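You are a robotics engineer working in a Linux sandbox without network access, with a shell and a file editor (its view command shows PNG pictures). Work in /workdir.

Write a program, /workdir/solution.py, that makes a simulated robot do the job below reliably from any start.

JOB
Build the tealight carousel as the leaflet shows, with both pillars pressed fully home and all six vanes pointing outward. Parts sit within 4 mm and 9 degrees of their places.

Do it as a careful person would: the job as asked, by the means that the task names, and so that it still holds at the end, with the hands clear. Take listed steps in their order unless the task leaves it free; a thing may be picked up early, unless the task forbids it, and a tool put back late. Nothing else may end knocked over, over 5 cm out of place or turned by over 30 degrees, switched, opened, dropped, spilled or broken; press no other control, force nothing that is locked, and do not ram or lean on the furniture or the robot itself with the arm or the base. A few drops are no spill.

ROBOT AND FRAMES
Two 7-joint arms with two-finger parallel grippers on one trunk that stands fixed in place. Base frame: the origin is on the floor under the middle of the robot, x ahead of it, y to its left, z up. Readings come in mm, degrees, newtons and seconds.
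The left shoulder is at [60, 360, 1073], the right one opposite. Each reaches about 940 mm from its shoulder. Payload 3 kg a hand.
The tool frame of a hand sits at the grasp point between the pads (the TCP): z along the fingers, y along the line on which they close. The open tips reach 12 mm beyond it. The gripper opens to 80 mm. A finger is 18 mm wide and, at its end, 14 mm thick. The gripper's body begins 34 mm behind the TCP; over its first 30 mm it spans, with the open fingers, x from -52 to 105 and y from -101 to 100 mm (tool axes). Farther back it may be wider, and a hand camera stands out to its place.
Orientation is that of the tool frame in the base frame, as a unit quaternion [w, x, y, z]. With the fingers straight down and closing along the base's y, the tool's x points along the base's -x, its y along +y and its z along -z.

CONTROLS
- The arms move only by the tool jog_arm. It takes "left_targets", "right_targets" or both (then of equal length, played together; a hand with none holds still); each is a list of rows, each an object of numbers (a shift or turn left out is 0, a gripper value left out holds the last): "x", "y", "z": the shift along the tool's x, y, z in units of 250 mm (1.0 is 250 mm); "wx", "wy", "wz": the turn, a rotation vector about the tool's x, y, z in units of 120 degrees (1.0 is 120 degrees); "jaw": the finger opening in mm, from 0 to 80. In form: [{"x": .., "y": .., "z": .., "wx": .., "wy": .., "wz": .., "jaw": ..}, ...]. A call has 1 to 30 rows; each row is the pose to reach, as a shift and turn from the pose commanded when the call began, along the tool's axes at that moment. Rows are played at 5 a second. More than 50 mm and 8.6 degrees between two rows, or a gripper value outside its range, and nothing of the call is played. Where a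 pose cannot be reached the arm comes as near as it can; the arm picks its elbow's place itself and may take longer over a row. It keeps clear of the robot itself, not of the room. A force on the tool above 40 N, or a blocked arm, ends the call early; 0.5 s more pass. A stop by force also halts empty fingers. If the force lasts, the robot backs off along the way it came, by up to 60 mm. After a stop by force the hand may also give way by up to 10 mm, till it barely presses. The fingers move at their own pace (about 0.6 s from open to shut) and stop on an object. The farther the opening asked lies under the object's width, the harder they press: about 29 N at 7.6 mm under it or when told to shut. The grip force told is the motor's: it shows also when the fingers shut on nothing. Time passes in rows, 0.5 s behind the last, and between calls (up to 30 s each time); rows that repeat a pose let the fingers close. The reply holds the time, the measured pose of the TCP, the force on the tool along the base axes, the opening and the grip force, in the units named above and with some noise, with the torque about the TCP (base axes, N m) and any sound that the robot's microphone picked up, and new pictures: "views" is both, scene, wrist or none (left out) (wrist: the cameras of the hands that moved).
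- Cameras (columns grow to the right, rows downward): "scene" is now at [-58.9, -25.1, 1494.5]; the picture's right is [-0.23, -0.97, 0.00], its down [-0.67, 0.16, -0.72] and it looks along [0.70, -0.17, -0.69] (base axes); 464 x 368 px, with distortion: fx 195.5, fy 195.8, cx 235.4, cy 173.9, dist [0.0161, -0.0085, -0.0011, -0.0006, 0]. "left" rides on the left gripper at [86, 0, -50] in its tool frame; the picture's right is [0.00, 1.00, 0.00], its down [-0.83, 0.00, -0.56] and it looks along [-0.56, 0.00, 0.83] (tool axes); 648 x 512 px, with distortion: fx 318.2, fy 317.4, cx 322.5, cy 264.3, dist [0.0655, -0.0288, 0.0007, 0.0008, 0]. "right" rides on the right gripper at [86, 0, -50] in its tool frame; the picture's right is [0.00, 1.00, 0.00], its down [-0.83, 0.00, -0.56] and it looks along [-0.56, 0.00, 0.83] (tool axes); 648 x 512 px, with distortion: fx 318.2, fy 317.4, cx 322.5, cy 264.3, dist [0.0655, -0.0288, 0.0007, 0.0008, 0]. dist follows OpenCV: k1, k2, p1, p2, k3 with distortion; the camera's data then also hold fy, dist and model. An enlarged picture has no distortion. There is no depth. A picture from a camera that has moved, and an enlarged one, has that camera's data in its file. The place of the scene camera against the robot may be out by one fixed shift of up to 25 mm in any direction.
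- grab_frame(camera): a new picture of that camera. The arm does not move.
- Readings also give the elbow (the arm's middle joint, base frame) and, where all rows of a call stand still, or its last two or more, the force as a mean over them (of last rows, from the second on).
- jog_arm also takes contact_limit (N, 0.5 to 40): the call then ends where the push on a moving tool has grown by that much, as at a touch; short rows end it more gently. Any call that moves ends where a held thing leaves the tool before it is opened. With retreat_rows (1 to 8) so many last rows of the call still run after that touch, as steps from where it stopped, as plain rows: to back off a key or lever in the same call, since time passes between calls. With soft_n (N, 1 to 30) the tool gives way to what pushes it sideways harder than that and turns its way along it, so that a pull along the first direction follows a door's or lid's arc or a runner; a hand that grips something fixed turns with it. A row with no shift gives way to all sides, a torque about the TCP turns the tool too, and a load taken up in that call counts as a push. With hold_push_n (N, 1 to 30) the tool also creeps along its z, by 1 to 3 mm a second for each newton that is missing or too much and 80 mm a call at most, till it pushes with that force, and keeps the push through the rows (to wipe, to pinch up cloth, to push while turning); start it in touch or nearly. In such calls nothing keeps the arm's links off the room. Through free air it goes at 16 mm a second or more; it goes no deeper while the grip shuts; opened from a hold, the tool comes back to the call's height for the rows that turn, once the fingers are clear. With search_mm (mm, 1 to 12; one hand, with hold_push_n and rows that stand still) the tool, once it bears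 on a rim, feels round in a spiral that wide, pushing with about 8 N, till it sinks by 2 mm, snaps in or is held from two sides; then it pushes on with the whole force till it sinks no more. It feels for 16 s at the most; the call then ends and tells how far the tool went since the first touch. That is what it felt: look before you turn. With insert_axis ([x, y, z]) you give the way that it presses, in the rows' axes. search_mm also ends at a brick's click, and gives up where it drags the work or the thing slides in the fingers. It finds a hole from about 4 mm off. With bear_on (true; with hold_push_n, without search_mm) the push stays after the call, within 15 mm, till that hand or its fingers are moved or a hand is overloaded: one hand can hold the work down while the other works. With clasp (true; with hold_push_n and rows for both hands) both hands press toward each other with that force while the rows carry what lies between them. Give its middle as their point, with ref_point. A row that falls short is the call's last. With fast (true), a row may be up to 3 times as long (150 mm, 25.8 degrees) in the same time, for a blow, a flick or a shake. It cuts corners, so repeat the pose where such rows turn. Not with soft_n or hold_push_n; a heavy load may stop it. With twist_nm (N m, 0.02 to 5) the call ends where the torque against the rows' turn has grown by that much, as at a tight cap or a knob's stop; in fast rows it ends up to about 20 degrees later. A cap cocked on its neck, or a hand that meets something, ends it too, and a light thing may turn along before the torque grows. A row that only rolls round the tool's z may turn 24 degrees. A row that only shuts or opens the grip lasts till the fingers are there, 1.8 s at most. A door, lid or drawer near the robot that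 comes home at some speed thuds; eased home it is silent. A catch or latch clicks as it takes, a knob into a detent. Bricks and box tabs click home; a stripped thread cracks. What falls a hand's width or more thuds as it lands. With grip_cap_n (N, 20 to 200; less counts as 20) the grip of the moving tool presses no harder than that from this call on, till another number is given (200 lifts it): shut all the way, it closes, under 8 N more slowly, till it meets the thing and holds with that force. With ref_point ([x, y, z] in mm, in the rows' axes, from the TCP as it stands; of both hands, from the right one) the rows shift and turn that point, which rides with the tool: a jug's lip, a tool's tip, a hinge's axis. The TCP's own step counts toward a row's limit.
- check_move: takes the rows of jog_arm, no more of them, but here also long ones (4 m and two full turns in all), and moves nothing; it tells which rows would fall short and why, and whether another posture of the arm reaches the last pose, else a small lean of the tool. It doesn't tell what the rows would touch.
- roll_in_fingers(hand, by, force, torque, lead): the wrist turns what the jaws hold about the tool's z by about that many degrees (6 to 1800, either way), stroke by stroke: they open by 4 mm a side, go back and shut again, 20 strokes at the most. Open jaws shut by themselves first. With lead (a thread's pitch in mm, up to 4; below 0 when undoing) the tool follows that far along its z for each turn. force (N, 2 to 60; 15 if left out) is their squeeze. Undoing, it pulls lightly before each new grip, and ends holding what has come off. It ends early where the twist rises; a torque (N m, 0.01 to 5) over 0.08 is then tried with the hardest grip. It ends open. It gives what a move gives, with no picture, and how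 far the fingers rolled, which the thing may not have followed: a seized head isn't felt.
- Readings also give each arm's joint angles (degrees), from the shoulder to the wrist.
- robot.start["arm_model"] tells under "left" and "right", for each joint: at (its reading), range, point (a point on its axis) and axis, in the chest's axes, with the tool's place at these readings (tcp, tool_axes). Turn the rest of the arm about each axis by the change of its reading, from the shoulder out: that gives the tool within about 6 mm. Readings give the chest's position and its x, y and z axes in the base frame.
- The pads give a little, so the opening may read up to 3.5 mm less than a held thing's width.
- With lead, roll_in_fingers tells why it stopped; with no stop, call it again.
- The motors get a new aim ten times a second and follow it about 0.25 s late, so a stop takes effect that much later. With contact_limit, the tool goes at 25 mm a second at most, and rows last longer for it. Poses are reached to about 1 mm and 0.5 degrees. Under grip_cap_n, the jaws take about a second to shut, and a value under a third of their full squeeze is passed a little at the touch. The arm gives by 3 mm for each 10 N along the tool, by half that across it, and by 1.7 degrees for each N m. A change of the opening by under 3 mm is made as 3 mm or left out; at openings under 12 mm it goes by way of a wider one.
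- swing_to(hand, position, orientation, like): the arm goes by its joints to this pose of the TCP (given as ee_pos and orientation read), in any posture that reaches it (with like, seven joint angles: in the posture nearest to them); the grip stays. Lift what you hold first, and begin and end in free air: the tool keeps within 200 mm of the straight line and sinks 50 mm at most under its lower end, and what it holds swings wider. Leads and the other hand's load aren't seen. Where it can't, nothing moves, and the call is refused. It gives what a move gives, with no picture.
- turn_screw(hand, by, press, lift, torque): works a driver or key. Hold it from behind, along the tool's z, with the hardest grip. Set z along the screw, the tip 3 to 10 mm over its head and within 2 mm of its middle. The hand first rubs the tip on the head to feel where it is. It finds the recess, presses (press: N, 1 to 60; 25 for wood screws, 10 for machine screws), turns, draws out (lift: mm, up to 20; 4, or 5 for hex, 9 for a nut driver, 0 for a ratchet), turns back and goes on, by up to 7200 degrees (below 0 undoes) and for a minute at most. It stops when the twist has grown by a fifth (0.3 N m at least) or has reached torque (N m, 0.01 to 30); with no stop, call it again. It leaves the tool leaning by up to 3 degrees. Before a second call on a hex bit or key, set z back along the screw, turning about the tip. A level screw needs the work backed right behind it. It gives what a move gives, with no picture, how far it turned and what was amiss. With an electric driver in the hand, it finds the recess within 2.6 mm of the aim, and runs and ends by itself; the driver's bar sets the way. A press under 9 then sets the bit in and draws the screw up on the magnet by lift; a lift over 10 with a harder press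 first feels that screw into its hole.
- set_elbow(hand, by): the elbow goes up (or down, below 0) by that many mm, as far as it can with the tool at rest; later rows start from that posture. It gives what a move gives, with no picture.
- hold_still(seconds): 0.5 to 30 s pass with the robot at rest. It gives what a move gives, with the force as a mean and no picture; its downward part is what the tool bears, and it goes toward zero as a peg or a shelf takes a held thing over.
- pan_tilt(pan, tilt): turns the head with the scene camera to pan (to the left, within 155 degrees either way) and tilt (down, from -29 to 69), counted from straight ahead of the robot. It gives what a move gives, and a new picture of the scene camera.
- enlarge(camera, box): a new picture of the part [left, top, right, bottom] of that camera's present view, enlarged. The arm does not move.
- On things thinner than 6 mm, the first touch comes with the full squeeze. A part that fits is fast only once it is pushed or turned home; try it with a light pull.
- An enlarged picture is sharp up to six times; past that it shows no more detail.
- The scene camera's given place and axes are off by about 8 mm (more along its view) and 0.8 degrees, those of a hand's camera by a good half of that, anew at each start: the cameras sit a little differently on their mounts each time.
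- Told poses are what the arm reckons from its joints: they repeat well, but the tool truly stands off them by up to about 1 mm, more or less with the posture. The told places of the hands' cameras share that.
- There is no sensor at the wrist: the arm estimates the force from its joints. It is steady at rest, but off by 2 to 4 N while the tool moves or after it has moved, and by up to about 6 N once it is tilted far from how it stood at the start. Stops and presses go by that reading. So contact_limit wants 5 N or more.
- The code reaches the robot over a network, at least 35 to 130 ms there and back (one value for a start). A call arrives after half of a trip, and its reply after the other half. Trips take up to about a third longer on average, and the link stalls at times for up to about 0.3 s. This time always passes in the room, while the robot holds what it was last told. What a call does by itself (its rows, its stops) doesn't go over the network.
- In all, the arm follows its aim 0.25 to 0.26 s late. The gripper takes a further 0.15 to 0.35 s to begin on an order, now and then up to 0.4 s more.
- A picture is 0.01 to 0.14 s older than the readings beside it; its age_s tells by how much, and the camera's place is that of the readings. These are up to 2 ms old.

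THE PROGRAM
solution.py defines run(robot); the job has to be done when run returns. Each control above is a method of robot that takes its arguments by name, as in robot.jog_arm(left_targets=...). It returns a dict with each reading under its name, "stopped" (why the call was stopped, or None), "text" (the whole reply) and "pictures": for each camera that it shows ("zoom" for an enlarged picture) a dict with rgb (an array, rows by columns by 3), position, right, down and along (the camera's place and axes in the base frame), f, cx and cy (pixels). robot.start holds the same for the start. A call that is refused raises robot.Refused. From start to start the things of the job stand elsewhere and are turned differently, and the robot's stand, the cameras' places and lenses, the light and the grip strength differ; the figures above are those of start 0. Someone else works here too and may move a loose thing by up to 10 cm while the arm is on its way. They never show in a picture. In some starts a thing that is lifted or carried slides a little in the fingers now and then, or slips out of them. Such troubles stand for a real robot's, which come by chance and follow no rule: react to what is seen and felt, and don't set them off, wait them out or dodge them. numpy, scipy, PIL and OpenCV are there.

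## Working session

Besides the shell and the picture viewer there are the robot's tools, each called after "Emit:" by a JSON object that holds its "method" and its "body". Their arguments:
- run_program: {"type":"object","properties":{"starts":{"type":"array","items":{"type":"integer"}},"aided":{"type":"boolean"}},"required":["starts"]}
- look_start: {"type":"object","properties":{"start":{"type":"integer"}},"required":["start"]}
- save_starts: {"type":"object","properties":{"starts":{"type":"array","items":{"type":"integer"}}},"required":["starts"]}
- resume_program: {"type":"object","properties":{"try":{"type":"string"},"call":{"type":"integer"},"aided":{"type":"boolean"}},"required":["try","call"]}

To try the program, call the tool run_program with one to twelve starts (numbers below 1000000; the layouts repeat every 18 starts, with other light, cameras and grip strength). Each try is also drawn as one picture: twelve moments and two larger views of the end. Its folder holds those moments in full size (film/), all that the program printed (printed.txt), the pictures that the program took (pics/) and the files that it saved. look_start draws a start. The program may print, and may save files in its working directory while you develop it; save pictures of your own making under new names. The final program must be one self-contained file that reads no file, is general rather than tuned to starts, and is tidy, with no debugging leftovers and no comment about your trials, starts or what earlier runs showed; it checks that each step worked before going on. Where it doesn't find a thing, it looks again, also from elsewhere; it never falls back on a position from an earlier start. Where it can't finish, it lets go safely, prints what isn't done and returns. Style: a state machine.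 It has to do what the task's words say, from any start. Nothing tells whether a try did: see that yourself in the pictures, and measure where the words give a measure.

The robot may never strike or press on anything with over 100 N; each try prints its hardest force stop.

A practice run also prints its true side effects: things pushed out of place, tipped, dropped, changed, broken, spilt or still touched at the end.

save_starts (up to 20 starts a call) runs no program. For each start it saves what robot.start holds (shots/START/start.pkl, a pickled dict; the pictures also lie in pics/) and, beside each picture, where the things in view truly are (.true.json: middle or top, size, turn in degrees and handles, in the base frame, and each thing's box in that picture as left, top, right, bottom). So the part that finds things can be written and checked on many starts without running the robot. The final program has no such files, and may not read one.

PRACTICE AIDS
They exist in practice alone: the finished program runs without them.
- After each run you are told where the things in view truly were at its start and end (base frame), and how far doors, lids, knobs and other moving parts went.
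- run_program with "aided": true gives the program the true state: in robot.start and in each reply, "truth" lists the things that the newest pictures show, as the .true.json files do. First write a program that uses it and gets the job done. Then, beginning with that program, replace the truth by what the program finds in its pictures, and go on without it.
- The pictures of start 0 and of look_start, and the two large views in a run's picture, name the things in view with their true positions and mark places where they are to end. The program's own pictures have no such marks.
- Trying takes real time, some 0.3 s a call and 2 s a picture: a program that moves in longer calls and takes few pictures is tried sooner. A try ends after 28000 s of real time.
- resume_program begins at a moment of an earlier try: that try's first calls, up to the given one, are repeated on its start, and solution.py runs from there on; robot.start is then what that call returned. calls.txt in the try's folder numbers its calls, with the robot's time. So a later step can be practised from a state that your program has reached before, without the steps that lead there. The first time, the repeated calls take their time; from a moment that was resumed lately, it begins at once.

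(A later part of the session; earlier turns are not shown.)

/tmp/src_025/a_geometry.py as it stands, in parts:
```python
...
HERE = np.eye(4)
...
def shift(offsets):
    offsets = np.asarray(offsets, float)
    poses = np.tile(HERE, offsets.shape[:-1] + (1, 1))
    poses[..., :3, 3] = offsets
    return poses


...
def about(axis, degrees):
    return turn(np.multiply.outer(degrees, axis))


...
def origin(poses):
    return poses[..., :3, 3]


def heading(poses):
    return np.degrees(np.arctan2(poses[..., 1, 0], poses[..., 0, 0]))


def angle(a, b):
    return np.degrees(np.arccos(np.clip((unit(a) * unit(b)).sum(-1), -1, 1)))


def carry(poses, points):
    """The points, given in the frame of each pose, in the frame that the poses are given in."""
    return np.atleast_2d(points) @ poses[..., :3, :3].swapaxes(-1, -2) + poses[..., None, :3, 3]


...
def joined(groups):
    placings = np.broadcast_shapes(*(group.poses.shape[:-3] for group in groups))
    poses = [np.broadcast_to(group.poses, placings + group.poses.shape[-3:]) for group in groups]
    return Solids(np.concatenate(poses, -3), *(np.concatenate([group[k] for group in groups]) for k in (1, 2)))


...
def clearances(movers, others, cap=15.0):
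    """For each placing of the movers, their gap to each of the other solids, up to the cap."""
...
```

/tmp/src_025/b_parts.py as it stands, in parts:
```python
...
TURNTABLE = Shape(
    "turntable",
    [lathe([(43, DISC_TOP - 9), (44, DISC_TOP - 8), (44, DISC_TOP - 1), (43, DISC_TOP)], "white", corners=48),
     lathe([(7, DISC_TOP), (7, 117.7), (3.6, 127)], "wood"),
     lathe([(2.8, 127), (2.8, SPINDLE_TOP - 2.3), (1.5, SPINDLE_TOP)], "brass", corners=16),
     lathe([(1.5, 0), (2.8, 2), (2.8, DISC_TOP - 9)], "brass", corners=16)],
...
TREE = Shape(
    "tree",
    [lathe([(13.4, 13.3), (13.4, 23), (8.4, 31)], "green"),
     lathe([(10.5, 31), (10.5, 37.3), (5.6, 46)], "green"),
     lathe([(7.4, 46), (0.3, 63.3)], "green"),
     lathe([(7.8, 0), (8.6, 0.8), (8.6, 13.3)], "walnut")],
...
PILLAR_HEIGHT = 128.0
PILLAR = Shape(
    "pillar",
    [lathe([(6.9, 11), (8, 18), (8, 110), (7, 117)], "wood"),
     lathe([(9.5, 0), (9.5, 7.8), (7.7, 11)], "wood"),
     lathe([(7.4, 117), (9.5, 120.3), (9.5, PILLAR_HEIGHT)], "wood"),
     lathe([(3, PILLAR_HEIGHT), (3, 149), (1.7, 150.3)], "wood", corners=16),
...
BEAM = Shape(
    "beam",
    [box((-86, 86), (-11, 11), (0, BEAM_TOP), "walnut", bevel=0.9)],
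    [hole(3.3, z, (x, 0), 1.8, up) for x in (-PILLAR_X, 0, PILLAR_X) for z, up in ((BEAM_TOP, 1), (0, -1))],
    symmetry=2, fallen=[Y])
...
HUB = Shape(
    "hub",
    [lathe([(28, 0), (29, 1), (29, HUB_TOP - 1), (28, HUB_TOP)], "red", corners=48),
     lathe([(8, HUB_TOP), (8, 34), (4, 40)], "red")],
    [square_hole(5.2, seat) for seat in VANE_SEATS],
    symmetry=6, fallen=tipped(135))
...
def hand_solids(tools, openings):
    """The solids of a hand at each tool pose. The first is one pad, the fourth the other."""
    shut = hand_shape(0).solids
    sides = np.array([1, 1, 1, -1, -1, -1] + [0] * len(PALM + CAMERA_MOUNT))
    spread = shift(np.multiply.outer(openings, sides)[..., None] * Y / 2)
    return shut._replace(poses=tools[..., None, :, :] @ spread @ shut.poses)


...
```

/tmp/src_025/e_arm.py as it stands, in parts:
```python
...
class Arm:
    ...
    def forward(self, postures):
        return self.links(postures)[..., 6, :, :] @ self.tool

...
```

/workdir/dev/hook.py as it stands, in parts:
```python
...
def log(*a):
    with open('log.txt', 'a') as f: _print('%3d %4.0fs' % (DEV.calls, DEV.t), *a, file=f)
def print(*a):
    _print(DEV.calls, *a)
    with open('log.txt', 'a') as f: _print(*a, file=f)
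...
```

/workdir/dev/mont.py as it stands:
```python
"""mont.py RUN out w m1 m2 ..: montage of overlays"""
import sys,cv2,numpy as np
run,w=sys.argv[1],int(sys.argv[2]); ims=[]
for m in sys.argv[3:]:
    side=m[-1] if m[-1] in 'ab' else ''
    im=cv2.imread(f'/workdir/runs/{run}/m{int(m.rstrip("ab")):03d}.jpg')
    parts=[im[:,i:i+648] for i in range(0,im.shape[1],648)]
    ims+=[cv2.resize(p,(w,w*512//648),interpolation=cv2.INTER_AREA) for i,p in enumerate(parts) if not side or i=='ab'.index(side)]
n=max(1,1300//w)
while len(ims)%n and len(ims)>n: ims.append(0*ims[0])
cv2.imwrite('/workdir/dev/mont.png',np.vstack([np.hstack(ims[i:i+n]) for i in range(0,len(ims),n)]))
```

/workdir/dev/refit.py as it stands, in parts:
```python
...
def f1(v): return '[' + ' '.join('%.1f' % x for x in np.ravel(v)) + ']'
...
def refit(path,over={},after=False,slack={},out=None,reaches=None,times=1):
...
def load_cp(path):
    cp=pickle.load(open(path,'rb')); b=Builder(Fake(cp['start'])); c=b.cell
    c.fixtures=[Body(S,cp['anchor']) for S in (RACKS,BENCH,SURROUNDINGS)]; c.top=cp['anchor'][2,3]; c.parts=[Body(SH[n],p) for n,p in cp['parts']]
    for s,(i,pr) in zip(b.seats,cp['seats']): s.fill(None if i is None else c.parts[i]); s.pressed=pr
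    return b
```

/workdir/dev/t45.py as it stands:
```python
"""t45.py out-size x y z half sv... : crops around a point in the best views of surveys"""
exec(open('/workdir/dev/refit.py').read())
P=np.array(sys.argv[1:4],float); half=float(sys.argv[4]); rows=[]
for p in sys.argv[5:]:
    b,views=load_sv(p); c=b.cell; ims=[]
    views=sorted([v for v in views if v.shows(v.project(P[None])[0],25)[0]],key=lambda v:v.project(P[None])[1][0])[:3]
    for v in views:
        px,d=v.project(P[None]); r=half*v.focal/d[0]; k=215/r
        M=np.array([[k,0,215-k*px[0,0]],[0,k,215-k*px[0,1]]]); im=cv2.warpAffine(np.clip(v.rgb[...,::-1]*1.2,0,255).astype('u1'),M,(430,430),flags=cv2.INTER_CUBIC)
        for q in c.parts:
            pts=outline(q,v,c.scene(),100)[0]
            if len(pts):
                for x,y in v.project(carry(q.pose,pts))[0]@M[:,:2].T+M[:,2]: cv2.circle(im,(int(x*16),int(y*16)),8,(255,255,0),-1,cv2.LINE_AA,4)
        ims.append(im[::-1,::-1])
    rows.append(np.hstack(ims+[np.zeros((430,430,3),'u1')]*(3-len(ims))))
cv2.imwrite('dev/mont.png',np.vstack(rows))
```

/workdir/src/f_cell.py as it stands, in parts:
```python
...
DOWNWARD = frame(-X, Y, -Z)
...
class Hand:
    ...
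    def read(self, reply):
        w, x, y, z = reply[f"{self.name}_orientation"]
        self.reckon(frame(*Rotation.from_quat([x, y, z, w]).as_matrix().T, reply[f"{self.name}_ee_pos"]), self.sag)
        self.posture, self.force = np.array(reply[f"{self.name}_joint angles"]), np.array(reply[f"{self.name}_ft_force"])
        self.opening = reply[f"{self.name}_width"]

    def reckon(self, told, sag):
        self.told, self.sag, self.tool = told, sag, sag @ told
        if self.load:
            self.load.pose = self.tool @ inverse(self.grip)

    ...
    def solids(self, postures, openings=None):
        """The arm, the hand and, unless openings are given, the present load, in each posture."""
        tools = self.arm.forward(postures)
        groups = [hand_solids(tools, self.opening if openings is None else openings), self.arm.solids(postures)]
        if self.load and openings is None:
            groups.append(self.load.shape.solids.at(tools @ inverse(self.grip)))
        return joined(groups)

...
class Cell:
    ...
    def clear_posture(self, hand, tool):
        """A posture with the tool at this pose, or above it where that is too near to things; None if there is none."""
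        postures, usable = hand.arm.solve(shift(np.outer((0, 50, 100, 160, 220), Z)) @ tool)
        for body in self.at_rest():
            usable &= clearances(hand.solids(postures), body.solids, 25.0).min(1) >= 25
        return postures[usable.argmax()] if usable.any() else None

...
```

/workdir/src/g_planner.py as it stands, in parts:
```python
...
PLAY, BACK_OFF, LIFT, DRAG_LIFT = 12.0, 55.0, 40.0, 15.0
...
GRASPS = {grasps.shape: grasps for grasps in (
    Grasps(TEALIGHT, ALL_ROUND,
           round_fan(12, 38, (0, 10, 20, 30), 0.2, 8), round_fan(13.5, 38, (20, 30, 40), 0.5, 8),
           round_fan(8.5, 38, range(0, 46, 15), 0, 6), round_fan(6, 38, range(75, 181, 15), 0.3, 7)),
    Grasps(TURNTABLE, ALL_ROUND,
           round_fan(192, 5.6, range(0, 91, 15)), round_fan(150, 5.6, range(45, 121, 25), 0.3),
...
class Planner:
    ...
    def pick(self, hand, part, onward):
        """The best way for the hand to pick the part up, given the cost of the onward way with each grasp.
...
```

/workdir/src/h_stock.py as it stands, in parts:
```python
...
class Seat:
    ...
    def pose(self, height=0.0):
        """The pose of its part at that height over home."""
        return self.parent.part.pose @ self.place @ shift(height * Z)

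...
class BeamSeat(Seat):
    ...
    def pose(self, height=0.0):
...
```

```bash
cd /workdir && python3 dev/mont.py 026_start6 560 26 27 >/dev/null; grep -n "^TREE" -A7 src/b_parts.py; grep -n "^SURROUNDINGS" -B12 -A16 src/b_parts.py; grep -h "APPROACH .* tree" runs/02[456]*/log.txt | awk '$6>3' | cut -c1-150; python3 - <<'E'
exec(open('/workdir/dev/refit.py').read())
import re
for r in (0,12,14,2):
    fs=sorted(glob.glob('runs/026_start%d/cp*.pkl'%r),key=lambda f:int(re.findall(r'cp(\d+)',f)[0]))
    print(r,[round(float(angle(load_cp(f).seats[0].part.pose[:3,2],Z)),1) for f in fs[::4]])
E
```

```text
139:TREE = Shape(
140-    "tree",
141-    [lathe([(13.4, 13.3), (13.4, 23), (8.4, 31)], "green"),
142-     lathe([(10.5, 31), (10.5, 37.3), (5.6, 46)], "green"),
143-     lathe([(7.4, 46), (0.3, 63.3)], "green"),
144-     lathe([(7.8, 0), (8.6, 0.8), (8.6, 13.3)], "walnut")],
145-    symmetry=0, fallen=tipped(101, 68))
146-
186-    fallen=[(0, 0.73, -0.69), (0, -0.88, 0.47)],
187-    racked=[shift((x, -385, RACK_TOP)) @ about(Z, yaw) @ about(Y, VANE_DROOP)
188-            for x in range(-175, 86, 13) for yaw in (-90.0, 90.0)])
189-
190-# What stands fixed on the bench and around it, counted from the middle of the pillar rack's underside.
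191-RACKS = Shape("racks", [
192-    box((-124.6, 124.6), (-17.6, 17.6), (0, RACK_TOP), "wood"),
193-    box((-194, 104), (-396.3, -373.7), (0, RACK_TOP), "wood"),
194-    box((-120.2, 105.2), (163.1, 206.9), (0, 33), "wood")])
195-FRONT = -250.0
196-BENCH = Shape("bench", [box((FRONT, 500), (-622, 1200), (-40, 0))])
197-LEAFLET = shift((143, 0, 0)) @ about(Y, 30.0)
198:SURROUNDINGS = Shape("surroundings", [
199-    box((-900, 500), (-700, -622), (-700, 900)),
200-    box((-1200, -405), (-700, -562), (335, 420)),
201-    box((330, 500), (-700, 1200), (0, 900)),
202-    box((0, 40), (-432, -10), (0, 330), pose=LEAFLET),
203-    box((0, 40), (189, 620), (0, 400), pose=LEAFLET),
204-    *(lathe([(radius, 33), (radius, top)], centre=(x, 185), corners=12)
205-      for x, radius, top in ((-100, 8, 58), (-42, 13, 81), (16, 12, 89), (77, 16.5, 127))),
206-    box((-85, 125), (255, 1200), (0, 110)),
207-    box((-205, -115), (250, 1200), (0, 35))])
208-
209-PAD_TIP = 12.0
210-PALM = [box((-20, 20), (-101, 101), (-105, -34)),
211-        box((-53, -20), (-16, 16), (-78, -44)),
212-        lathe([(44, -270), (44, -105)], corners=16),
213-        box((-25, 25), (-92, 60), (-150, -105))]
214-CAMERA_MOUNT = [box((73, 107), (-14, 14), (-78, -45)),
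246  354s APPROACH right tree cost 2.7 at [849.9 -64.3 780.8] tilt 25 w 21.0 skew [-8.2 0.0 0.0] part tilt 0
301  446s APPROACH right tree cost 1.5 at [674.0 45.6 781.0] tilt 20 w 21.0 skew [-0.0 0.0 0.0] part tilt 0
214  334s APPROACH right tree cost 1.9 at [683.7 104.7 781.2] tilt 20 w 21.0 skew [-0.0 -0.0 -0.0] part tilt 0
264  422s APPROACH right tree cost 1.7 at [686.3 41.8 781.0] tilt 20 w 21.0 skew [0.0 0.0 0.0] part tilt 0
195  289s APPROACH left tree cost 4.8 at [811.4 73.1 780.8] tilt 10 w 21.0 skew [-0.0 0.0 -0.0] part tilt 0
219  336s APPROACH right tree cost 1.4 at [568.7 9.3 780.7] tilt 20 w 21.0 skew [-0.0 -0.0 0.0] part tilt 0
270  418s APPROACH right tree cost 1.5 at [606.4 -111.0 779.5] tilt 20 w 21.0 skew [-0.0 -0.0 -0.0] part tilt 0
207  291s APPROACH right tree cost 3.2 at [884.4 -64.5 779.3] tilt 51 w 21.0 skew [2.1 0.0 -0.0] part tilt 0
259  385s APPROACH right tree cost 1.6 at [685.6 75.1 781.3] tilt 20 w 21.0 skew [-0.0 -0.0 -0.0] part tilt 0
203  309s APPROACH right tree cost 2.1 at [737.1 95.0 781.6] tilt 27 w 21.0 skew [1.5 -0.0 -0.0] part tilt 0
256  399s APPROACH right tree cost 1.5 at [666.1 82.1 781.8] tilt 20 w 21.0 skew [-0.0 0.0 0.0] part tilt 0
279  443s APPROACH right tree cost 1.4 at [686.8 -147.3 780.4] tilt 20 w 21.0 skew [0.0 -0.0 -0.0] part tilt 0
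198  292s APPROACH left tree cost 7.2 at [882.2 59.8 780.6] tilt 39 w 21.0 skew [-8.7 -0.0 -0.0] part tilt 0
219  335s APPROACH right tree cost 1.4 at [632.5 2.4 780.7] tilt 20 w 21.0 skew [-0.0 0.0 0.0] part tilt 0
267  410s APPROACH right tree cost 1.4 at [600.9 -90.9 779.8] tilt 20 w 21.0 skew [-0.0 -0.0 0.0] part tilt 0
276  427s APPROACH right tree cost 1.4 at [604.7 -85.5 780.4] tilt 21 w 21.0 skew [-0.0 -0.0 0.0] part tilt 1
285  454s APPROACH right tree cost 1.4 at [594.2 15.1 780.1] tilt 20 w 21.0 skew [0.0 0.0 0.0] part tilt 0
335  536s APPROACH right tree cost 1.4 at [565.5 93.3 780.0] tilt 30 w 21.0 skew [0.0 -0.0 0.0] part tilt 1
258  382s APPROACH right tree cost 3.5 at [783.4 48.4 794.1] tilt 14 w 14.8 skew [-3.4 -0.0 0.0] part tilt 0
312  475s APPROACH right tree cost 1.5 at [586.0 96.0 780.4] tilt 30 w 21.0 skew [-0.0 -0.0 -0.0] part tilt 0
251  376s APPROACH right tree cost 1.5 at [621.5 135.3 780.2] tilt 30 w 21.0 skew [0.0 -0.0 -0.0] part tilt 0
300  455s APPROACH right tree cost 1.5 at [607.4 -16.0 781.1] tilt 20 w 21.0 skew [0.0 -0.0 0.0] part tilt 0
209  310s APPROACH left tree cost 5.8 at [851.9 59.7 780.0] tilt 26 w 21.0 skew [9.5 0.0 0.0] part tilt 0
234  357s APPROACH right tree cost 1.8 at [683.6 33.7 779.4] tilt 40 w 21.0 skew [-0.0 0.0 0.0] part tilt 0
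313  475s APPROACH right tree cost 1.4 at [593.8 -68.2 780.2] tilt 20 w 21.0 skew [-0.0 0.0 0.0] part tilt 0
244  379s APPROACH left tree cost 4.8 at [810.9 46.8 781.4] tilt 10 w 21.0 skew [0.0 0.0 -0.0] part tilt 0
266  421s APPROACH right tree cost 1.5 at [671.2 -101.8 780.6] tilt 30 w 21.0 skew [0.0 -0.0 0.0] part tilt 0
316  503s APPROACH right tree cost 1.5 at [595.9 -18.1 780.2] tilt 20 w 21.0 skew [-0.0 0.0 0.0] part tilt 0
351  561s APPROACH right tree cost 1.5 at [638.8 -57.4 780.6] tilt 29 w 21.0 skew [-0.0 0.0 0.0] part tilt 1
401  647s APPROACH right tree cost 1.5 at [640.4 75.7 781.0] tilt 20 w 21.0 skew [0.0 0.0 0.0] part tilt 0
606  785s APPROACH left tree cost 3.2 at [777.7 72.0 779.5] tilt 38 w 21.0 skew [0.0 -0.0 -0.0] part tilt 1
629  831s APPROACH right tree cost 1.5 at [609.4 43.6 780.7] tilt 20 w 21.0 skew [0.0 -0.0 0.0] part tilt 0
676  911s APPROACH right tree cost 1.4 at [639.3 -76.2 780.6] tilt 20 w 21.0 skew [-0.0 0.0 0.0] part tilt 0
223  352s APPROACH right tree cost 1.9 at [683.7 104.7 781.4] tilt 20 w 21.0 skew [0.0 -0.0 0.0] part tilt 0
272  439s APPROACH right tree cost 1.6 at [686.1 41.4 781.2] tilt 20 w 21.0 skew [0.0 -0.0 0.0] part tilt 0
295  485s APPROACH right tree cost 1.4 at [606.3 -96.2 780.5] tilt 20 w 21.0 skew [0.0 -0.0 -0.0] part tilt 0
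220  344s APPROACH right tree cost 2.5 at [737.9 137.8 780.9] tilt 25 w 21.0 skew [11.9 -0.0 0.0] part tilt 0
241  384s APPROACH right tree cost 1.5 at [679.6 -39.9 780.1] tilt 30 w 21.0 skew [0.0 -0.0 -0.0] part tilt 0
291  458s APPROACH right tree cost 1.4 at [657.8 -136.6 779.9] tilt 20 w 21.0 skew [-0.0 -0.0 -0.0] part tilt 0
204  294s APPROACH left tree cost 4.9 at [811.4 73.1 780.7] tilt 10 w 21.0 skew [0.0 0.0 -0.0] part tilt 0
229  342s APPROACH right tree cost 1.4 at [568.9 9.2 780.7] tilt 20 w 21.0 skew [0.0 0.0 -0.0] part tilt 0
279  424s APPROACH right tree cost 1.5 at [596.8 -100.2 779.5] tilt 20 w 21.0 skew [0.0 -0.0 0.0] part tilt 0
216  335s APPROACH left tree cost 5.4 at [839.4 41.2 780.2] tilt 31 w 21.0 skew [4.7 -0.0 -0.0] part tilt 0
240  387s APPROACH right tree cost 1.8 at [774.4 -94.9 781.0] tilt 20 w 21.0 skew [-0.0 0.0 0.0] part tilt 0
291  473s APPROACH right tree cost 1.4 at [611.5 -95.9 780.7] tilt 20 w 21.0 skew [-0.0 -0.0 -0.0] part tilt 0
252  373s APPROACH left tree cost 7.8 at [882.2 59.8 781.2] tilt 40 w 21.0 skew [-15.8 -0.0 0.0] part tilt 0
272  413s APPROACH right tree cost 1.4 at [632.6 2.6 780.9] tilt 20 w 21.0 skew [0.0 -0.0 -0.0] part tilt 0
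320  492s APPROACH right tree cost 1.4 at [593.7 -77.6 780.1] tilt 20 w 21.0 skew [0.0 -0.0 0.0] part tilt 0
326  502s APPROACH right tree cost 1.5 at [601.2 -73.0 780.6] tilt 21 w 21.0 skew [0.0 -0.0 0.0] part tilt 1
204  300s APPROACH left tree cost 12.1 at [905.0 101.6 795.5] tilt 32 w 14.8 skew [-25.3 -0.0 -0.0] part tilt 0
225  345s APPROACH right tree cost 2.6 at [746.0 69.3 780.9] tilt 25 w 21.0 skew [-10.8 0.0 -0.0] part tilt 0
283  439s APPROACH right tree cost 1.4 at [637.7 -121.7 780.8] tilt 20 w 21.0 skew [0.0 -0.0 0.0] part tilt 0
325  502s APPROACH right tree cost 2.7 at [640.6 -125.2 757.3] tilt 26 w 21.0 skew [0.1 -0.0 0.0] part tilt 102
372  583s APPROACH right tree cost 2.9 at [639.3 -124.7 756.0] tilt 49 w 21.0 skew [0.7 -0.0 0.0] part tilt 103
262  382s APPROACH left tree cost 5.8 at [852.1 59.7 780.2] tilt 25 w 21.0 skew [9.3 -0.0 0.0] part tilt 0
287  430s APPROACH right tree cost 1.6 at [684.8 31.4 780.5] tilt 20 w 21.0 skew [0.0 -0.0 -0.0] part tilt 0
336  514s APPROACH right tree cost 1.5 at [591.8 -40.6 780.1] tilt 20 w 21.0 skew [0.0 -0.0 0.0] part tilt 0
331  532s APPROACH right tree cost 1.5 at [638.1 -57.4 780.5] tilt 30 w 21.0 skew [0.0 -0.0 -0.0] part tilt 0
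383  615s APPROACH right tree cost 1.5 at [640.4 75.9 780.7] tilt 20 w 21.0 skew [-0.0 0.0 0.0] part tilt 0
225  345s APPROACH left tree cost 3.1 at [777.1 71.5 779.7] tilt 35 w 21.0 skew [-0.9 -0.0 -0.0] part tilt 0
247  386s APPROACH right tree cost 1.5 at [609.6 43.3 780.7] tilt 20 w 21.0 skew [-0.0 -0.0 -0.0] part tilt 0
295  465s APPROACH right tree cost 1.4 at [596.6 -55.8 780.6] tilt 20 w 21.0 skew [0.0 -0.0 0.0] part tilt 0
214  339s APPROACH right tree cost 1.9 at [684.7 102.9 781.4] tilt 20 w 21.0 skew [0.0 -0.0 0.0] part tilt 0
267  435s APPROACH right tree cost 1.6 at [686.3 41.7 781.1] tilt 20 w 21.0 skew [0.0 0.0 -0.0] part tilt 0
225  349s APPROACH right tree cost 2.6 at [738.5 139.1 781.5] tilt 17 w 21.0 skew [-2.8 -0.0 -0.0] part tilt 0
277  439s APPROACH right tree cost 1.5 at [679.7 -39.8 780.1] tilt 30 w 21.0 skew [0.0 -0.0 -0.0] part tilt 0
196  297s APPROACH left tree cost 4.9 at [811.1 73.1 780.9] tilt 10 w 21.0 skew [0.0 0.0 -0.0] part tilt 0
221  345s APPROACH right tree cost 1.4 at [568.5 9.2 780.8] tilt 20 w 21.0 skew [-0.0 -0.0 -0.0] part tilt 0
280  438s APPROACH right tree cost 1.5 at [604.3 -101.4 779.6] tilt 20 w 21.0 skew [0.0 0.0 -0.0] part tilt 0
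211  331s APPROACH left tree cost 5.2 at [837.5 37.8 780.7] tilt 27 w 21.0 skew [-7.0 -0.0 0.0] part tilt 0
233  372s APPROACH right tree cost 1.8 at [774.8 -95.0 781.0] tilt 20 w 21.0 skew [-0.0 0.0 0.0] part tilt 0
287  467s APPROACH right tree cost 1.5 at [611.8 -83.6 780.1] tilt 30 w 21.0 skew [0.0 -0.0 -0.0] part tilt 0
187  282s APPROACH left tree cost 8.1 at [883.8 63.8 780.9] tilt 33 w 21.0 skew [21.0 -0.0 -0.0] part tilt 0
210  326s APPROACH right tree cost 1.4 at [632.4 2.5 780.9] tilt 20 w 21.0 skew [0.0 -0.0 0.0] part tilt 0
257  407s APPROACH right tree cost 1.4 at [627.9 -111.0 780.1] tilt 20 w 21.0 skew [0.0 -0.0 0.0] part tilt 0
194  306s APPROACH left tree cost 13.0 at [904.8 101.8 795.9] tilt 33 w 14.8 skew [-27.2 0.0 -0.0] part tilt 0
243  382s APPROACH right tree cost 2.5 at [746.2 69.5 781.0] tilt 23 w 21.0 skew [11.4 0.0 -0.0] part tilt 1
220  322s APPROACH right tree cost 1.5 at [621.6 135.0 780.2] tilt 30 w 21.0 skew [0.0 0.0 -0.0] part tilt 0
270  409s APPROACH right tree cost 1.5 at [607.6 -16.1 781.0] tilt 20 w 21.0 skew [0.0 -0.0 -0.0] part tilt 0
0 [0.9, 0.9, 0.9, 0.9, 0.9, 0.9, 0.9]
12 [0.5, 0.5, 0.5, 0.5, 0.5, 0.5, 0.5, 0.4]
14 [0.5, 0.5, 0.5, 0.5, 0.5, 0.5, 0.4]
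2 [0.6, 0.6, 0.6, 0.6, 0.6, 0.5, 0.5]
```

View /workdir/dev/mont.png

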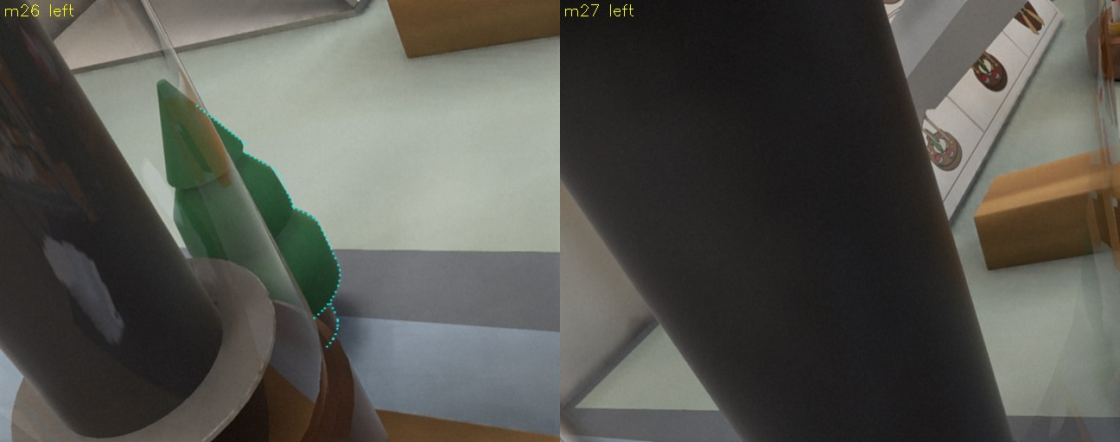

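```bash
cd /workdir && awk '$1>=204 && $1<=225 || $1=="While"' runs/025_start6/log.txt | grep -v LEG | cut -c1-200 | head -14; awk '$1>=283 && $1<=304' runs/025_start6/log.txt | grep -v LEG | cut -c1-200 | head -20;  grep -H "left the tool\|lost its load" runs/02[456]*/log.txt | cut -c1-150; sed -n '206,211p' runs/026_start6/calls.txt | cut -c1-200
```

```text
204  300s    m028 base 0.81 [-0.1 0.1 0.0 -0.0 -0.0 -0.3] | turn 0.96 [-0.2 -0.6 -0.1 -0.1 -0.3 0.3] misfit [0.1 -0.1 0.3] drift [-0.2 -0.1 0.0]
204  300s APPROACH left tree cost 12.1 at [905.0 101.6 795.5] tilt 32 w 14.8 skew [-25.3 -0.0 -0.0] part tilt 0
211  317s    m029 tree 0.77 [0.8 -0.7 0.2 0.5 -0.2 0.0] drift 
214  325s    slide left off [-0.5 0.8 -4.5 0.1 0.2 -0.1] F [0.4 -0.7 4.3] [0.4 -0.8 -0.9]
216  326s    m030 tree 0.62 [0.0 -0.0 0.0 0.0 -0.0 -0.0] drift 
216  326s PUT_DOWN left cost 6.4 opening 12.2
222  336s    m031 tree 0.32 [0.0 -0.0 -0.0 0.0 0.2 -0.0] drift 
225  345s APPROACH right tree cost 2.6 at [746.0 69.3 780.9] tilt 25 w 21.0 skew [-10.8 0.0 -0.0] part tilt 0
While in state 'approach': the tree is not where it was.
While in state 'grasp': the tree didn't lie in the fingers as it should.
283  439s    m039 turn 0.94 [1.3 -1.5 0.2 0.1 1.4 0.9] drift 
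283  439s APPROACH right tree cost 1.4 at [637.7 -121.7 780.8] tilt 20 w 21.0 skew [0.0 -0.0 0.0] part tilt 0
292  454s    m040 tree 0.45 [-0.0 -0.0 -0.0 -0.1 0.1 0.1] drift 
292  454s RECOVER 
292  454s SURVEY 
runs/024_start14/log.txt:667 1092s    STOP jog_arm stopped in row 6 (left hand): the held thing left the tool
runs/024_start14/log.txt:While in state 'recover': the left hand has lost its load.
runs/024_start16/log.txt:766 1223s    STOP jog_arm stopped in row 6 (right hand): the held thing left the tool
runs/024_start4/log.txt:416  632s    STOP jog_arm stopped in row 5 (right hand): the held thing left the tool
runs/024_start4/log.txt:While in state 'grasp': the right hand has lost its load.
runs/024_start8/log.txt:633  965s    STOP jog_arm stopped in row 7 (right hand): the held thing left the tool
runs/024_start8/log.txt:While in state 'grasp': the right hand has lost its load.
runs/026_start6/log.txt:209  334s    STOP jog_arm stopped in row 9 (left hand): the held thing left the tool
runs/026_start6/log.txt:While in state 'put_down': the left hand has lost its load.
206 327.3 s enlarge
207 330.3 s jog_arm
208 331.3 s jog_arm
209 333.9 s jog_arm
210 336.7 s jog_arm
211 337.8 s hold_still
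```

```bash
cd /workdir && python3 - <<'E'
import glob,re,numpy as np
for f in sorted(glob.glob('runs/02[456]*/log.txt')):
    t=open(f).read()
    if 'is built' not in t: continue
    d={}
    for n in ('base','turntable','hub'):
        m=re.findall(r'   %s \[(\S+) (\S+) (\S+)\] tilt (\S+)'%n,t)
        if m: d[n]=np.array(m[-1],float)
    if len(d)==3: print(f[5:16],(d['hub']-d['base'])[:2].round(1),'%.1f'%np.hypot(*(d['hub']-d['base'])[:2]),'tt',d['turntable'][3],'hub tilt',d['hub'][3],end=' || ')
E
echo; grep -E "PRESS|INSERT|m0[5-7][0-9]" runs/026_start12/log.txt | awk '$1>330 && $1<520' | cut -c1-230 | head -30
```

```text
024_start13 [1.7 0.7] 1.8 tt 0.4 hub tilt 1.0 || 024_start16 [1.5 0.1] 1.5 tt 0.4 hub tilt 0.5 || 024_start17 [0.2 0.3] 0.4 tt 0.1 hub tilt 0.7 || 024_start3/ [0.3 0.2] 0.4 tt 0.1 hub tilt 0.6 || 024_start5/ [2.3 0.6] 2.4 tt 0.6 hub tilt 1.4 || 024_start8/ [0.3 0.3] 0.4 tt 0.1 hub tilt 1.1 || 024_start9/ [1.1 0.7] 1.3 tt 0.3 hub tilt 1.0 || 025_start10 [0.9 0.1] 0.9 tt 0.2 hub tilt 0.6 || 025_start11 [0.3 0.7] 0.8 tt 0.2 hub tilt 0.5 || 025_start12 [1.3 1. ] 1.6 tt 0.5 hub tilt 0.6 || 025_start14 [1.5 0.5] 1.6 tt 0.5 hub tilt 0.9 || 025_start15 [ 1.2 -0.6] 1.3 tt 0.4 hub tilt 0.6 || 025_start2/ [ 1.9 -0.1] 1.9 tt 0.5 hub tilt 0.7 || 025_start4/ [3.6 1.2] 3.8 tt 1.0 hub tilt 1.4 || 025_start6/ [ 1.5 -0.1] 1.5 tt 0.1 hub tilt 1.1 || 026_start0/ [1.1 0.9] 1.4 tt 0.3 hub tilt 1.3 || 026_start11 [0.5 1.7] 1.8 tt 0.5 hub tilt 1.2 || 026_start12 [2.8 3. ] 4.1 tt 1.1 hub tilt 1.6 || 026_start14 [0.7 1.6] 1.7 tt 0.5 hub tilt 0.9 || 026_start15 [ 1.4 -0.7] 1.6 tt 0.3 hub tilt 0.6 || 026_start16 [ 0.2 -0.3] 0.4 tt 0.1 hub tilt 0.2 || 026_start2/ [0.9 0.4] 1.0 tt 0.2 hub tilt 0.6 || 026_start4/ [ 0.7 -0.8] 1.1 tt 0.1 hub tilt 0.8 || 026_start9/ [1.2 1.2]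 1.7 tt 0.5 hub tilt 0.9 || 
338  531s INSERT right cost 0.3 opening 18.0
350  544s    m050 base 0.81 [-0.0 0.2 0.0 0.0 -0.0 0.1] | pill 0.94 [0.2 0.0 -0.3 -0.0 -0.0 0.0] misfit [1.0 21.6 0.3] drift [0.5 0.2 0.3]
354  547s    m051 base 0.78 [0.0 0.0 0.0 -0.0 -0.0 -0.0] | pill 0.95 [-0.0 0.0 -0.0 -0.0 -0.0 0.0] misfit [0.7 21.8 0.2] drift [0.5 0.2 0.3]
360  557s    m052 base 0.79 [-0.1 -0.1 0.1 0.0 -0.0 -0.1] | pill 0.96 [-0.7 -0.3 -0.7 -0.2 0.3 -0.3] misfit [0.3 4.0 0.3] drift [0.3 0.7 -0.0]
360  557s PRESS 
371  574s    m053 base 0.79 [0.1 0.2 0.1 0.0 -0.0 -0.3] | pill 0.94 [-0.3 -0.1 -1.9 -0.1 -0.3 -0.7] misfit [0.7 -0.9 0.3] drift [-0.5 -0.2 -0.1]
376  585s    m054 pill 0.88 [-0.1 0.8 0.2 0.2 -0.2 0.6] drift 
381  593s    m055 pill 0.86 [0.2 0.0 -0.2 -0.0 0.3 -0.0] drift 
381  593s INSERT right cost 0.1 opening 17.6
391  604s    m056 base 0.79 [1.6 -1.3 0.0 -0.0 -0.0 0.0] | pill 0.96 [0.9 -0.0 -0.4 -0.0 -0.5 0.0] misfit [1.2 44.3 0.2] drift [0.5 0.5 0.3]
395  610s    m057 base 0.80 [0.1 -0.3 0.1 -0.0 -0.0 -0.2] | pill 0.92 [0.3 -0.0 -0.2 0.0 -0.1 0.0] misfit [0.5 21.8 0.2] drift [0.3 0.3 0.2]
401  620s    m058 base 0.77 [0.1 0.0 0.1 -0.0 -0.0 0.1] | pill 0.96 [-1.1 -0.5 0.2 -0.3 0.5 -0.1] misfit [0.0 5.7 0.4] drift [0.3 0.2 0.4]
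401  620s PRESS 
412  636s    m059 base 0.78 [1.8 -1.5 0.0 -0.0 0.0 -0.2] | pill 0.96 [1.8 -1.4 -0.8 -0.0 0.0 0.1] misfit [0.2 0.2 0.1] drift [0.2 0.1 -0.2]
416  646s    m060 vane 0.96 [-0.6 0.5 0.2 -0.1 -0.2 -0.1] drift 
421  654s    m061 vane 0.93 [0.1 -0.1 0.4 -3.0 0.1 -0.2] drift 
426  662s    m062 vane 0.94 [-0.0 -0.1 -0.0 -0.2 0.1 -0.1] drift 
433  674s    m063 beam 0.96 [-0.5 0.6 -0.1 0.1 -0.0 -0.1] drift 
438  682s    m064 beam 0.87 [0.7 -0.0 -0.2 -0.0 0.1 -0.2] drift 
438  682s INSERT right cost 0.5 opening 21.6
444  690s    m065 turn 0.88 [0.2 0.3 0.0 -0.2 -0.1 -0.1] | pill 0.78 [-0.1 -0.1 -0.0 0.1 -0.1 -0.0] | pill 0.76 [-0.5 -0.1 -0.0 0.0 -0.2 -0.0] drift 
452  705s    m066 turn 0.91 [-0.0 0.1 -0.0 -0.0 -0.1 0.1] | pill 0.85 [0.2 -0.0 0.1 0.0 0.1 -0.0] | pill 0.90 [-0.3 -0.1 -0.2 -0.0 -0.1 -0.0] | beam 0.87 [0.1 0.1 0.0 0.4 -0.1 0.0] misfit [3.4 86.3 0.6] drift [-0.2 -0.1 -0.2]
456  713s    m067 turn 0.91 [-0.1 -0.0 0.0 0.1 0.0 -0.4] | pill 0.86 [0.2 0.0 0.1 0.0 0.1 -0.0] | pill 0.90 [-0.1 -0.2 -0.0 -0.0 -0.0 -0.0] | beam 0.92 [-0.1 0.0 0.1 -0.0 0.0 0.0] misfit [2.0 65.5 0.5] drift [-0.4 -0.0 0.0]
460  720s    m068 turn 0.91 [-0.0 -0.1 0.0 -0.0 -0.0 -0.4] | pill 0.86 [0.1 -0.0 0.1 0.0 0.0 -0.0] | pill 0.90 [-0.1 -0.0 -0.1 -0.0 -0.0 -0.0] | beam 0.92 [0.0 0.0 -0.1 0.2 0.0 0.0] misfit [0.8 64.8 0.3] drift [-0.4 -0.1 -0.1]
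466  728s    m069 turn 0.87 [-0.1 0.2 0.1 -0.0 0.4 -0.3] | pill 0.91 [0.1 0.2 0.1 -0.0 0.0 -0.0] | pill 0.90 [0.1 0.1 0.0 -0.0 0.0 -0.0] | beam 0.87 [0.0 -0.0 0.1 -0.2 -0.1 0.0] misfit [0.4 26.6 0.3] drift [-0.3 0.1 0.1]
472  738s    m070 turn 0.91 [0.1 0.4 -0.0 0.0 -0.2 -0.2] | pill 0.88 [0.1 0.2 0.1 -0.0 0.0 -0.0] | pill 0.92 [-0.0 0.2 -0.1 0.0 -0.0 -0.0] | beam 0.87 [-0.2 0.1 0.3 0.2 0.8 0.1] misfit [0.3 0.3 0.9] drift [-0.4 0.3 -0.1]
477  745s    m071 fini 0.90 [0.3 -0.7 0.0 1.1 -0.5 -0.1] drift 
482  753s    m072 fini 0.82 [0.1 -0.0 -0.0 -0.1 -0.9 0.0] drift 
482  753s INSERT right cost 0.6 opening 17.6
499  780s    m073 pill 0.90 [-0.2 0.2 0.1 -0.1 -0.1 -0.0] | fini 0.91 [0.1 -0.0 0.0 0.0 0.7 0.0] misfit [3.2 37.1 0.3] drift [-0.1 0.4 0.1]
```

View /workdir/runs/026_start12/film.png

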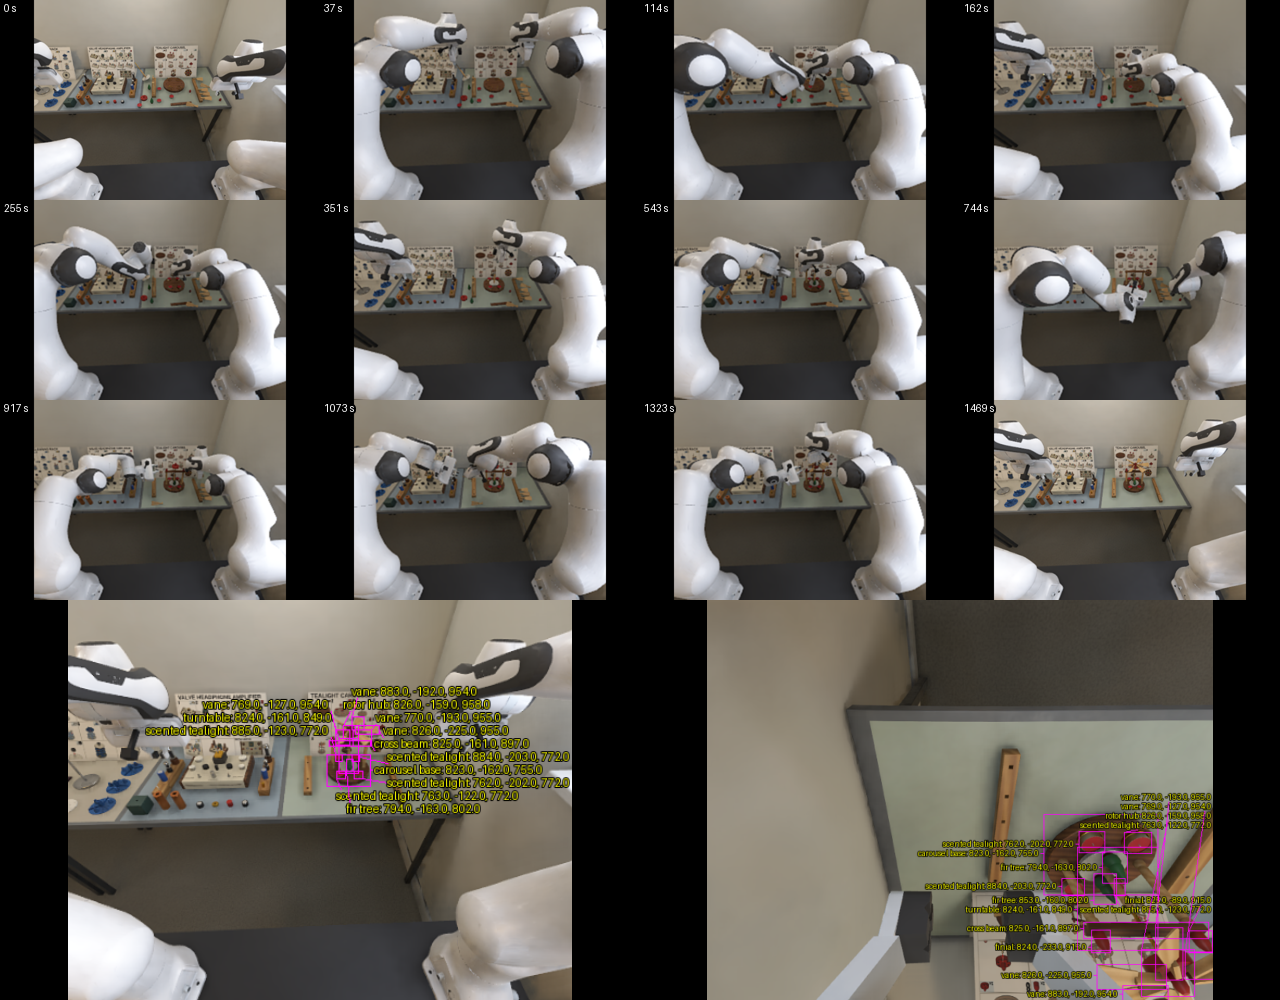

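```bash
cd /workdir && cat > dev/t65.py <<'E'
exec(open('/workdir/dev/refit.py').read())
import re
for r in sys.argv[1:]:
    fs=sorted(glob.glob('runs/%s/cp*.pkl'%r),key=lambda f:int(re.findall(r'cp(\d+)',f)[0]))
    print(r)
    for f in fs:
        b=load_cp(f); base=b.seats[0].part; o=origin(base.pose); L=shift(o)@about(Z,heading(base.pose)); out=[]
        if not any(s.part for s in b.seats if s.shape is PILLAR): continue
        for s in b.seats:
            if s.part and s.shape in (PILLAR,BEAM,TURNTABLE,HUB):
                top={PILLAR:PILLAR_HEIGHT+5,BEAM:5,TURNTABLE:152,HUB:10}[s.shape]
                p=carry(s.part.pose,top*Z)[0]-(carry(L,origin(s.place))[0] if s.shape is PILLAR else o)
                out.append('%s %s'%(s.shape.name[:4],f1(p[:2])))
        print('  ',f.split('/')[-1],' '.join(out))
E
python3 dev/t65.py 026_start12 025_start4; grep -n "^BEAM" -A7 src/b_parts.py;  grep -n "^PILLAR =" -A7 src/b_parts.py; grep -n "^TURNTABLE" -A9 src/b_parts.py
```

```text
026_start12
   cp360.pkl turn [-0.3 -1.1] pill [1.8 0.9]
   cp371.pkl turn [-0.3 -1.0] pill [-0.1 0.1]
   cp401.pkl turn [-0.3 -1.0] pill [-0.1 0.1] pill [2.0 0.6]
   cp412.pkl turn [-0.3 -1.0] pill [-0.1 0.1] pill [1.6 0.2]
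   cp429.pkl turn [-0.3 -1.0] pill [-0.1 0.1] pill [1.6 0.2]
   cp472.pkl turn [0.8 -0.8] pill [1.8 -0.7] pill [0.8 -0.7] beam [1.1 -0.7]
   cp509.pkl turn [0.8 -0.8] pill [1.9 -0.4] pill [0.8 -0.7] beam [1.1 -0.7]
   cp542.pkl turn [0.8 -0.8] pill [1.9 -0.4] pill [1.2 -0.3] beam [1.1 -0.7]
   cp574.pkl turn [1.4 -0.7] pill [1.9 -0.4] pill [1.2 -0.3] beam [1.1 -0.7] hub [1.8 -0.7]
   cp645.pkl turn [1.4 -0.7] pill [1.9 -0.4] pill [1.2 -0.3] beam [1.1 -0.7] hub [2.1 -0.5]
   cp709.pkl turn [1.4 -0.7] pill [1.9 -0.4] pill [1.2 -0.3] beam [1.1 -0.7] hub [2.0 -0.3]
   cp760.pkl turn [1.4 -0.7] pill [1.9 -0.3] pill [1.2 -0.3] beam [1.1 -0.7] hub [2.3 -0.6]
   cp789.pkl turn [1.4 -0.7] pill [1.8 -0.3] pill [1.2 -0.3] beam [1.1 -0.7] hub [2.0 -0.3]
   cp823.pkl turn [1.4 -0.7] pill [1.8 -0.3] pill [1.2 -0.3] beam [1.1 -0.7] hub [2.1 -0.5]
   cp859.pkl turn [1.4 -0.7] pill [1.8 -0.3] pill [1.2 -0.3] beam [1.1 -0.7] hub [1.9 -0.5]
   cp894.pkl turn [2.2 1.5] pill [2.2 1.1] pill [1.4 0.9] beam [2.5 1.4] hub [3.5 2.2]
   cp907.pkl turn [2.2 1.5] pill [2.2 1.1] pill [1.4 0.9] beam [2.5 1.4] hub [2.8 2.5]
   cp940.pkl turn [2.2 1.9] pill [1.9 1.3] pill [1.1 1.2] beam [1.9 1.6] hub [2.8 2.8]
025_start4
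   cp385.pkl turn [-0.1 1.3] pill [0.7 0.6]
   cp401.pkl turn [-0.2 1.3] pill [0.3 0.7]
   cp432.pkl turn [-0.2 1.4] pill [0.2 0.8] pill [0.5 0.7]
   cp443.pkl turn [-0.3 1.4] pill [0.2 0.9] pill [0.1 0.7]
   cp462.pkl turn [-0.3 1.4] pill [0.2 0.9] pill [0.1 0.7]
   cp503.pkl turn [-0.4 1.0] pill [-0.1 1.4] pill [0.1 0.7] beam [-0.1 1.1]
   cp579.pkl turn [-0.4 1.0] pill [0.3 3.6] pill [0.1 0.7] beam [-0.1 1.1]
   cp612.pkl turn [-0.4 1.0] pill [0.3 3.6] pill [-0.4 1.3] beam [-0.1 1.1]
   cp650.pkl turn [-0.4 1.8] pill [0.3 3.6] pill [-0.4 1.3] beam [-0.1 1.1] hub [-0.7 2.2]
   cp670.pkl turn [-0.4 1.8] pill [0.3 3.6] pill [-0.4 1.3] beam [-0.1 1.1] hub [-0.7 2.2]
   cp714.pkl turn [0.3 -0.8] pill [0.2 -0.5] pill [-0.2 -0.5] beam [0.4 -1.3] hub [0.0 -1.3]
   cp781.pkl turn [0.3 -0.8] pill [0.2 -0.5] pill [-0.2 -0.5] beam [0.4 -1.3] hub [0.8 -0.9]
   cp815.pkl turn [0.3 -0.8] pill [0.2 -0.5] pill [-0.2 -0.5] beam [0.4 -1.3] hub [1.1 0.0]
   cp883.pkl turn [0.3 -0.8] pill [0.2 -0.5] pill [-0.2 -0.5] beam [0.4 -1.3] hub [2.9 2.3]
   cp918.pkl turn [0.3 -0.8] pill [0.2 -0.5] pill [-0.2 -0.5] beam [0.4 -1.3] hub [2.8 1.6]
   cp962.pkl turn [0.3 -0.8] pill [0.2 -0.5] pill [-0.2 -0.5] beam [0.4 -1.3] hub [1.4 -1.6]
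   cp996.pkl turn [0.3 -0.8] pill [0.2 -0.5] pill [-0.2 -0.5] beam [0.4 -1.3] hub [0.6 -1.4]
   cp1029.pkl turn [2.0 0.8] pill [1.4 0.4] pill [0.1 0.6] beam [2.2 0.9] hub [2.9 1.0]
   cp1041.pkl turn [2.0 0.8] pill [1.4 0.4] pill [0.1 0.6] beam [2.2 0.9] hub [2.9 1.5]
   cp1072.pkl turn [2.5 1.0] pill [1.4 0.6] pill [0.8 0.7] beam [2.2 0.8] hub [3.3 1.2]
157:BEAM_TOP = 10.0
158:BEAM = Shape(
159-    "beam",
160-    [box((-86, 86), (-11, 11), (0, BEAM_TOP), "walnut", bevel=0.9)],
161-    [hole(3.3, z, (x, 0), 1.8, up) for x in (-PILLAR_X, 0, PILLAR_X) for z, up in ((BEAM_TOP, 1), (0, -1))],
162-    symmetry=2, fallen=[Y])
163-
164-FINIAL = Shape("finial", [lathe([(9, 0), (9, 12.9), (8, 18), (3, 26)], "red")], symmetry=0, fallen=tipped(95))
165-
148:PILLAR = Shape(
149-    "pillar",
150-    [lathe([(6.9, 11), (8, 18), (8, 110), (7, 117)], "wood"),
151-     lathe([(9.5, 0), (9.5, 7.8), (7.7, 11)], "wood"),
152-     lathe([(7.4, 117), (9.5, 120.3), (9.5, PILLAR_HEIGHT)], "wood"),
153-     lathe([(3, PILLAR_HEIGHT), (3, 149), (1.7, 150.3)], "wood", corners=16),
154-     lathe([(2.6, -17.8), (4, -16.4), (4, 0)], "wood", corners=16)],
155-    symmetry=0, usual=(), fallen=tipped(90), racked=[shift((x, 0, RACK_TOP)) for x in range(-105, 106, 15)])
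130:TURNTABLE = Shape(
131-    "turntable",
132-    [lathe([(43, DISC_TOP - 9), (44, DISC_TOP - 8), (44, DISC_TOP - 1), (43, DISC_TOP)], "white", corners=48),
133-     lathe([(7, DISC_TOP), (7, 117.7), (3.6, 127)], "wood"),
134-     lathe([(2.8, 127), (2.8, SPINDLE_TOP - 2.3), (1.5, SPINDLE_TOP)], "brass", corners=16),
135-     lathe([(1.5, 0), (2.8, 2), (2.8, DISC_TOP - 9)], "brass", corners=16)],
136-    [hole(9, DISC_TOP, (x, 0), 0.8) for x in (-TREE_X, TREE_X)],
137-    symmetry=2, usual=tipped(0, 29.3), fallen=tipped(103))
138-
139-TREE = Shape(
```

```bash
cd /workdir && cat > dev/t66.py <<'E'
exec(open('/workdir/dev/refit.py').read())
b=load_cp(sys.argv[1]); c=b.cell; P=b.planner
for h,q in zip(c.hands,[(610,440),(610,-440)]):
    h.posture=c.clear_posture(h,shift((540,q[1],1060))@DOWNWARD); h.reckon(h.arm.forward(h.posture),HERE)
tree=max((p for p in c.parts if p.shape is TREE),key=lambda p:p.pose[0,3]); print(f1(origin(tree.pose)),f1(origin(c.fixtures[0].pose)))
G=GRASPS[TREE]
for w in (21,26.8,14.8):
  for _ in range(2):
    k=P.pick(c.left,tree,np.where(np.abs(G.widths-w)<0.1,0,500.0))
    if k.cost==np.inf: print(w,'none'); continue
    tool=tree.pose@k.approach
    S=c.fixtures[2].solids; g=clearances(joined([hand_solids(tool[None],np.array([k.opening+PLAY])),c.left.arm.solids(k.posture[None])]),S,30.)[0]
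    print(w,'cost %.1f'%k.cost,f1(origin(tool)),'z',f1(tool[:3,2]*10),'x',f1(tool[:3,0]*10),'skew',f1(k.skew),'q',f1(k.posture),'gaps',f1(g),'rack',f1(clearances(hand_solids(tool[None],np.array([k.opening+PLAY])),c.fixtures[0].solids,30.)[0]))
E
python3 dev/t66.py runs/026_start6/cp194.pkl; ls runs/026_start6/sv*.pkl | head -2; python3 dev/t45.py 880 130 790 130 runs/026_start6/sv0*.pkl; sed -n 1,30p dev/t45.py | grep -n imwrite
```

```text
[909.0 100.1 740.4] [795.0 -26.1 740.2]
21 cost 110.8 [904.8 101.1 781.8] z [5.7 -0.8 -8.2] x [-2.8 9.2 -2.8] skew [31.3 0.0 0.0] q [18.1 81.9 -2.3 39.8 -9.3 24.2 -42.8] gaps [30.0 30.0 30.0 30.0 30.0 30.0 24.8 9.1 0.5 10.7 30.0] rack [30.0 30.0 13.1]
21 cost 11.9 [903.9 99.9 782.0] z [6.6 1.2 -7.4] x [5.0 -8.1 3.1] skew [38.5 0.0 0.0] q [19.7 82.5 -4.3 38.3 -37.2 27.0 -182.9] gaps [30.0 30.0 30.0 30.0 30.0 27.3 23.8 16.9 2.0 30.0 30.0] rack [28.2 30.0 18.1]
26.8 none
26.8 none
14.8 cost 8.9 [904.8 101.5 795.2] z [5.5 -1.0 -8.3] x [-3.5 8.7 -3.4] skew [28.3 0.0 0.0] q [17.7 78.9 -1.4 43.4 -6.8 23.9 -39.7] gaps [30.0 30.0 30.0 30.0 30.0 30.0 30.0 4.2 1.3 19.4 30.0] rack [30.0 30.0 19.4]
14.8 cost 9.3 [904.7 101.4 794.3] z [5.9 -1.2 -8.0] x [-2.7 9.0 -3.3] skew [31.8 0.0 0.0] q [17.7 78.0 -1.6 46.5 -7.0 19.1 -44.1] gaps [30.0 30.0 30.0 30.0 30.0 30.0 30.0 9.3 1.0 10.3 30.0] rack [30.0 30.0 19.6]
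runs/026_start6/sv031.pkl
runs/026_start6/sv243.pkl
16:cv2.imwrite('dev/mont.png',np.vstack(rows))
```

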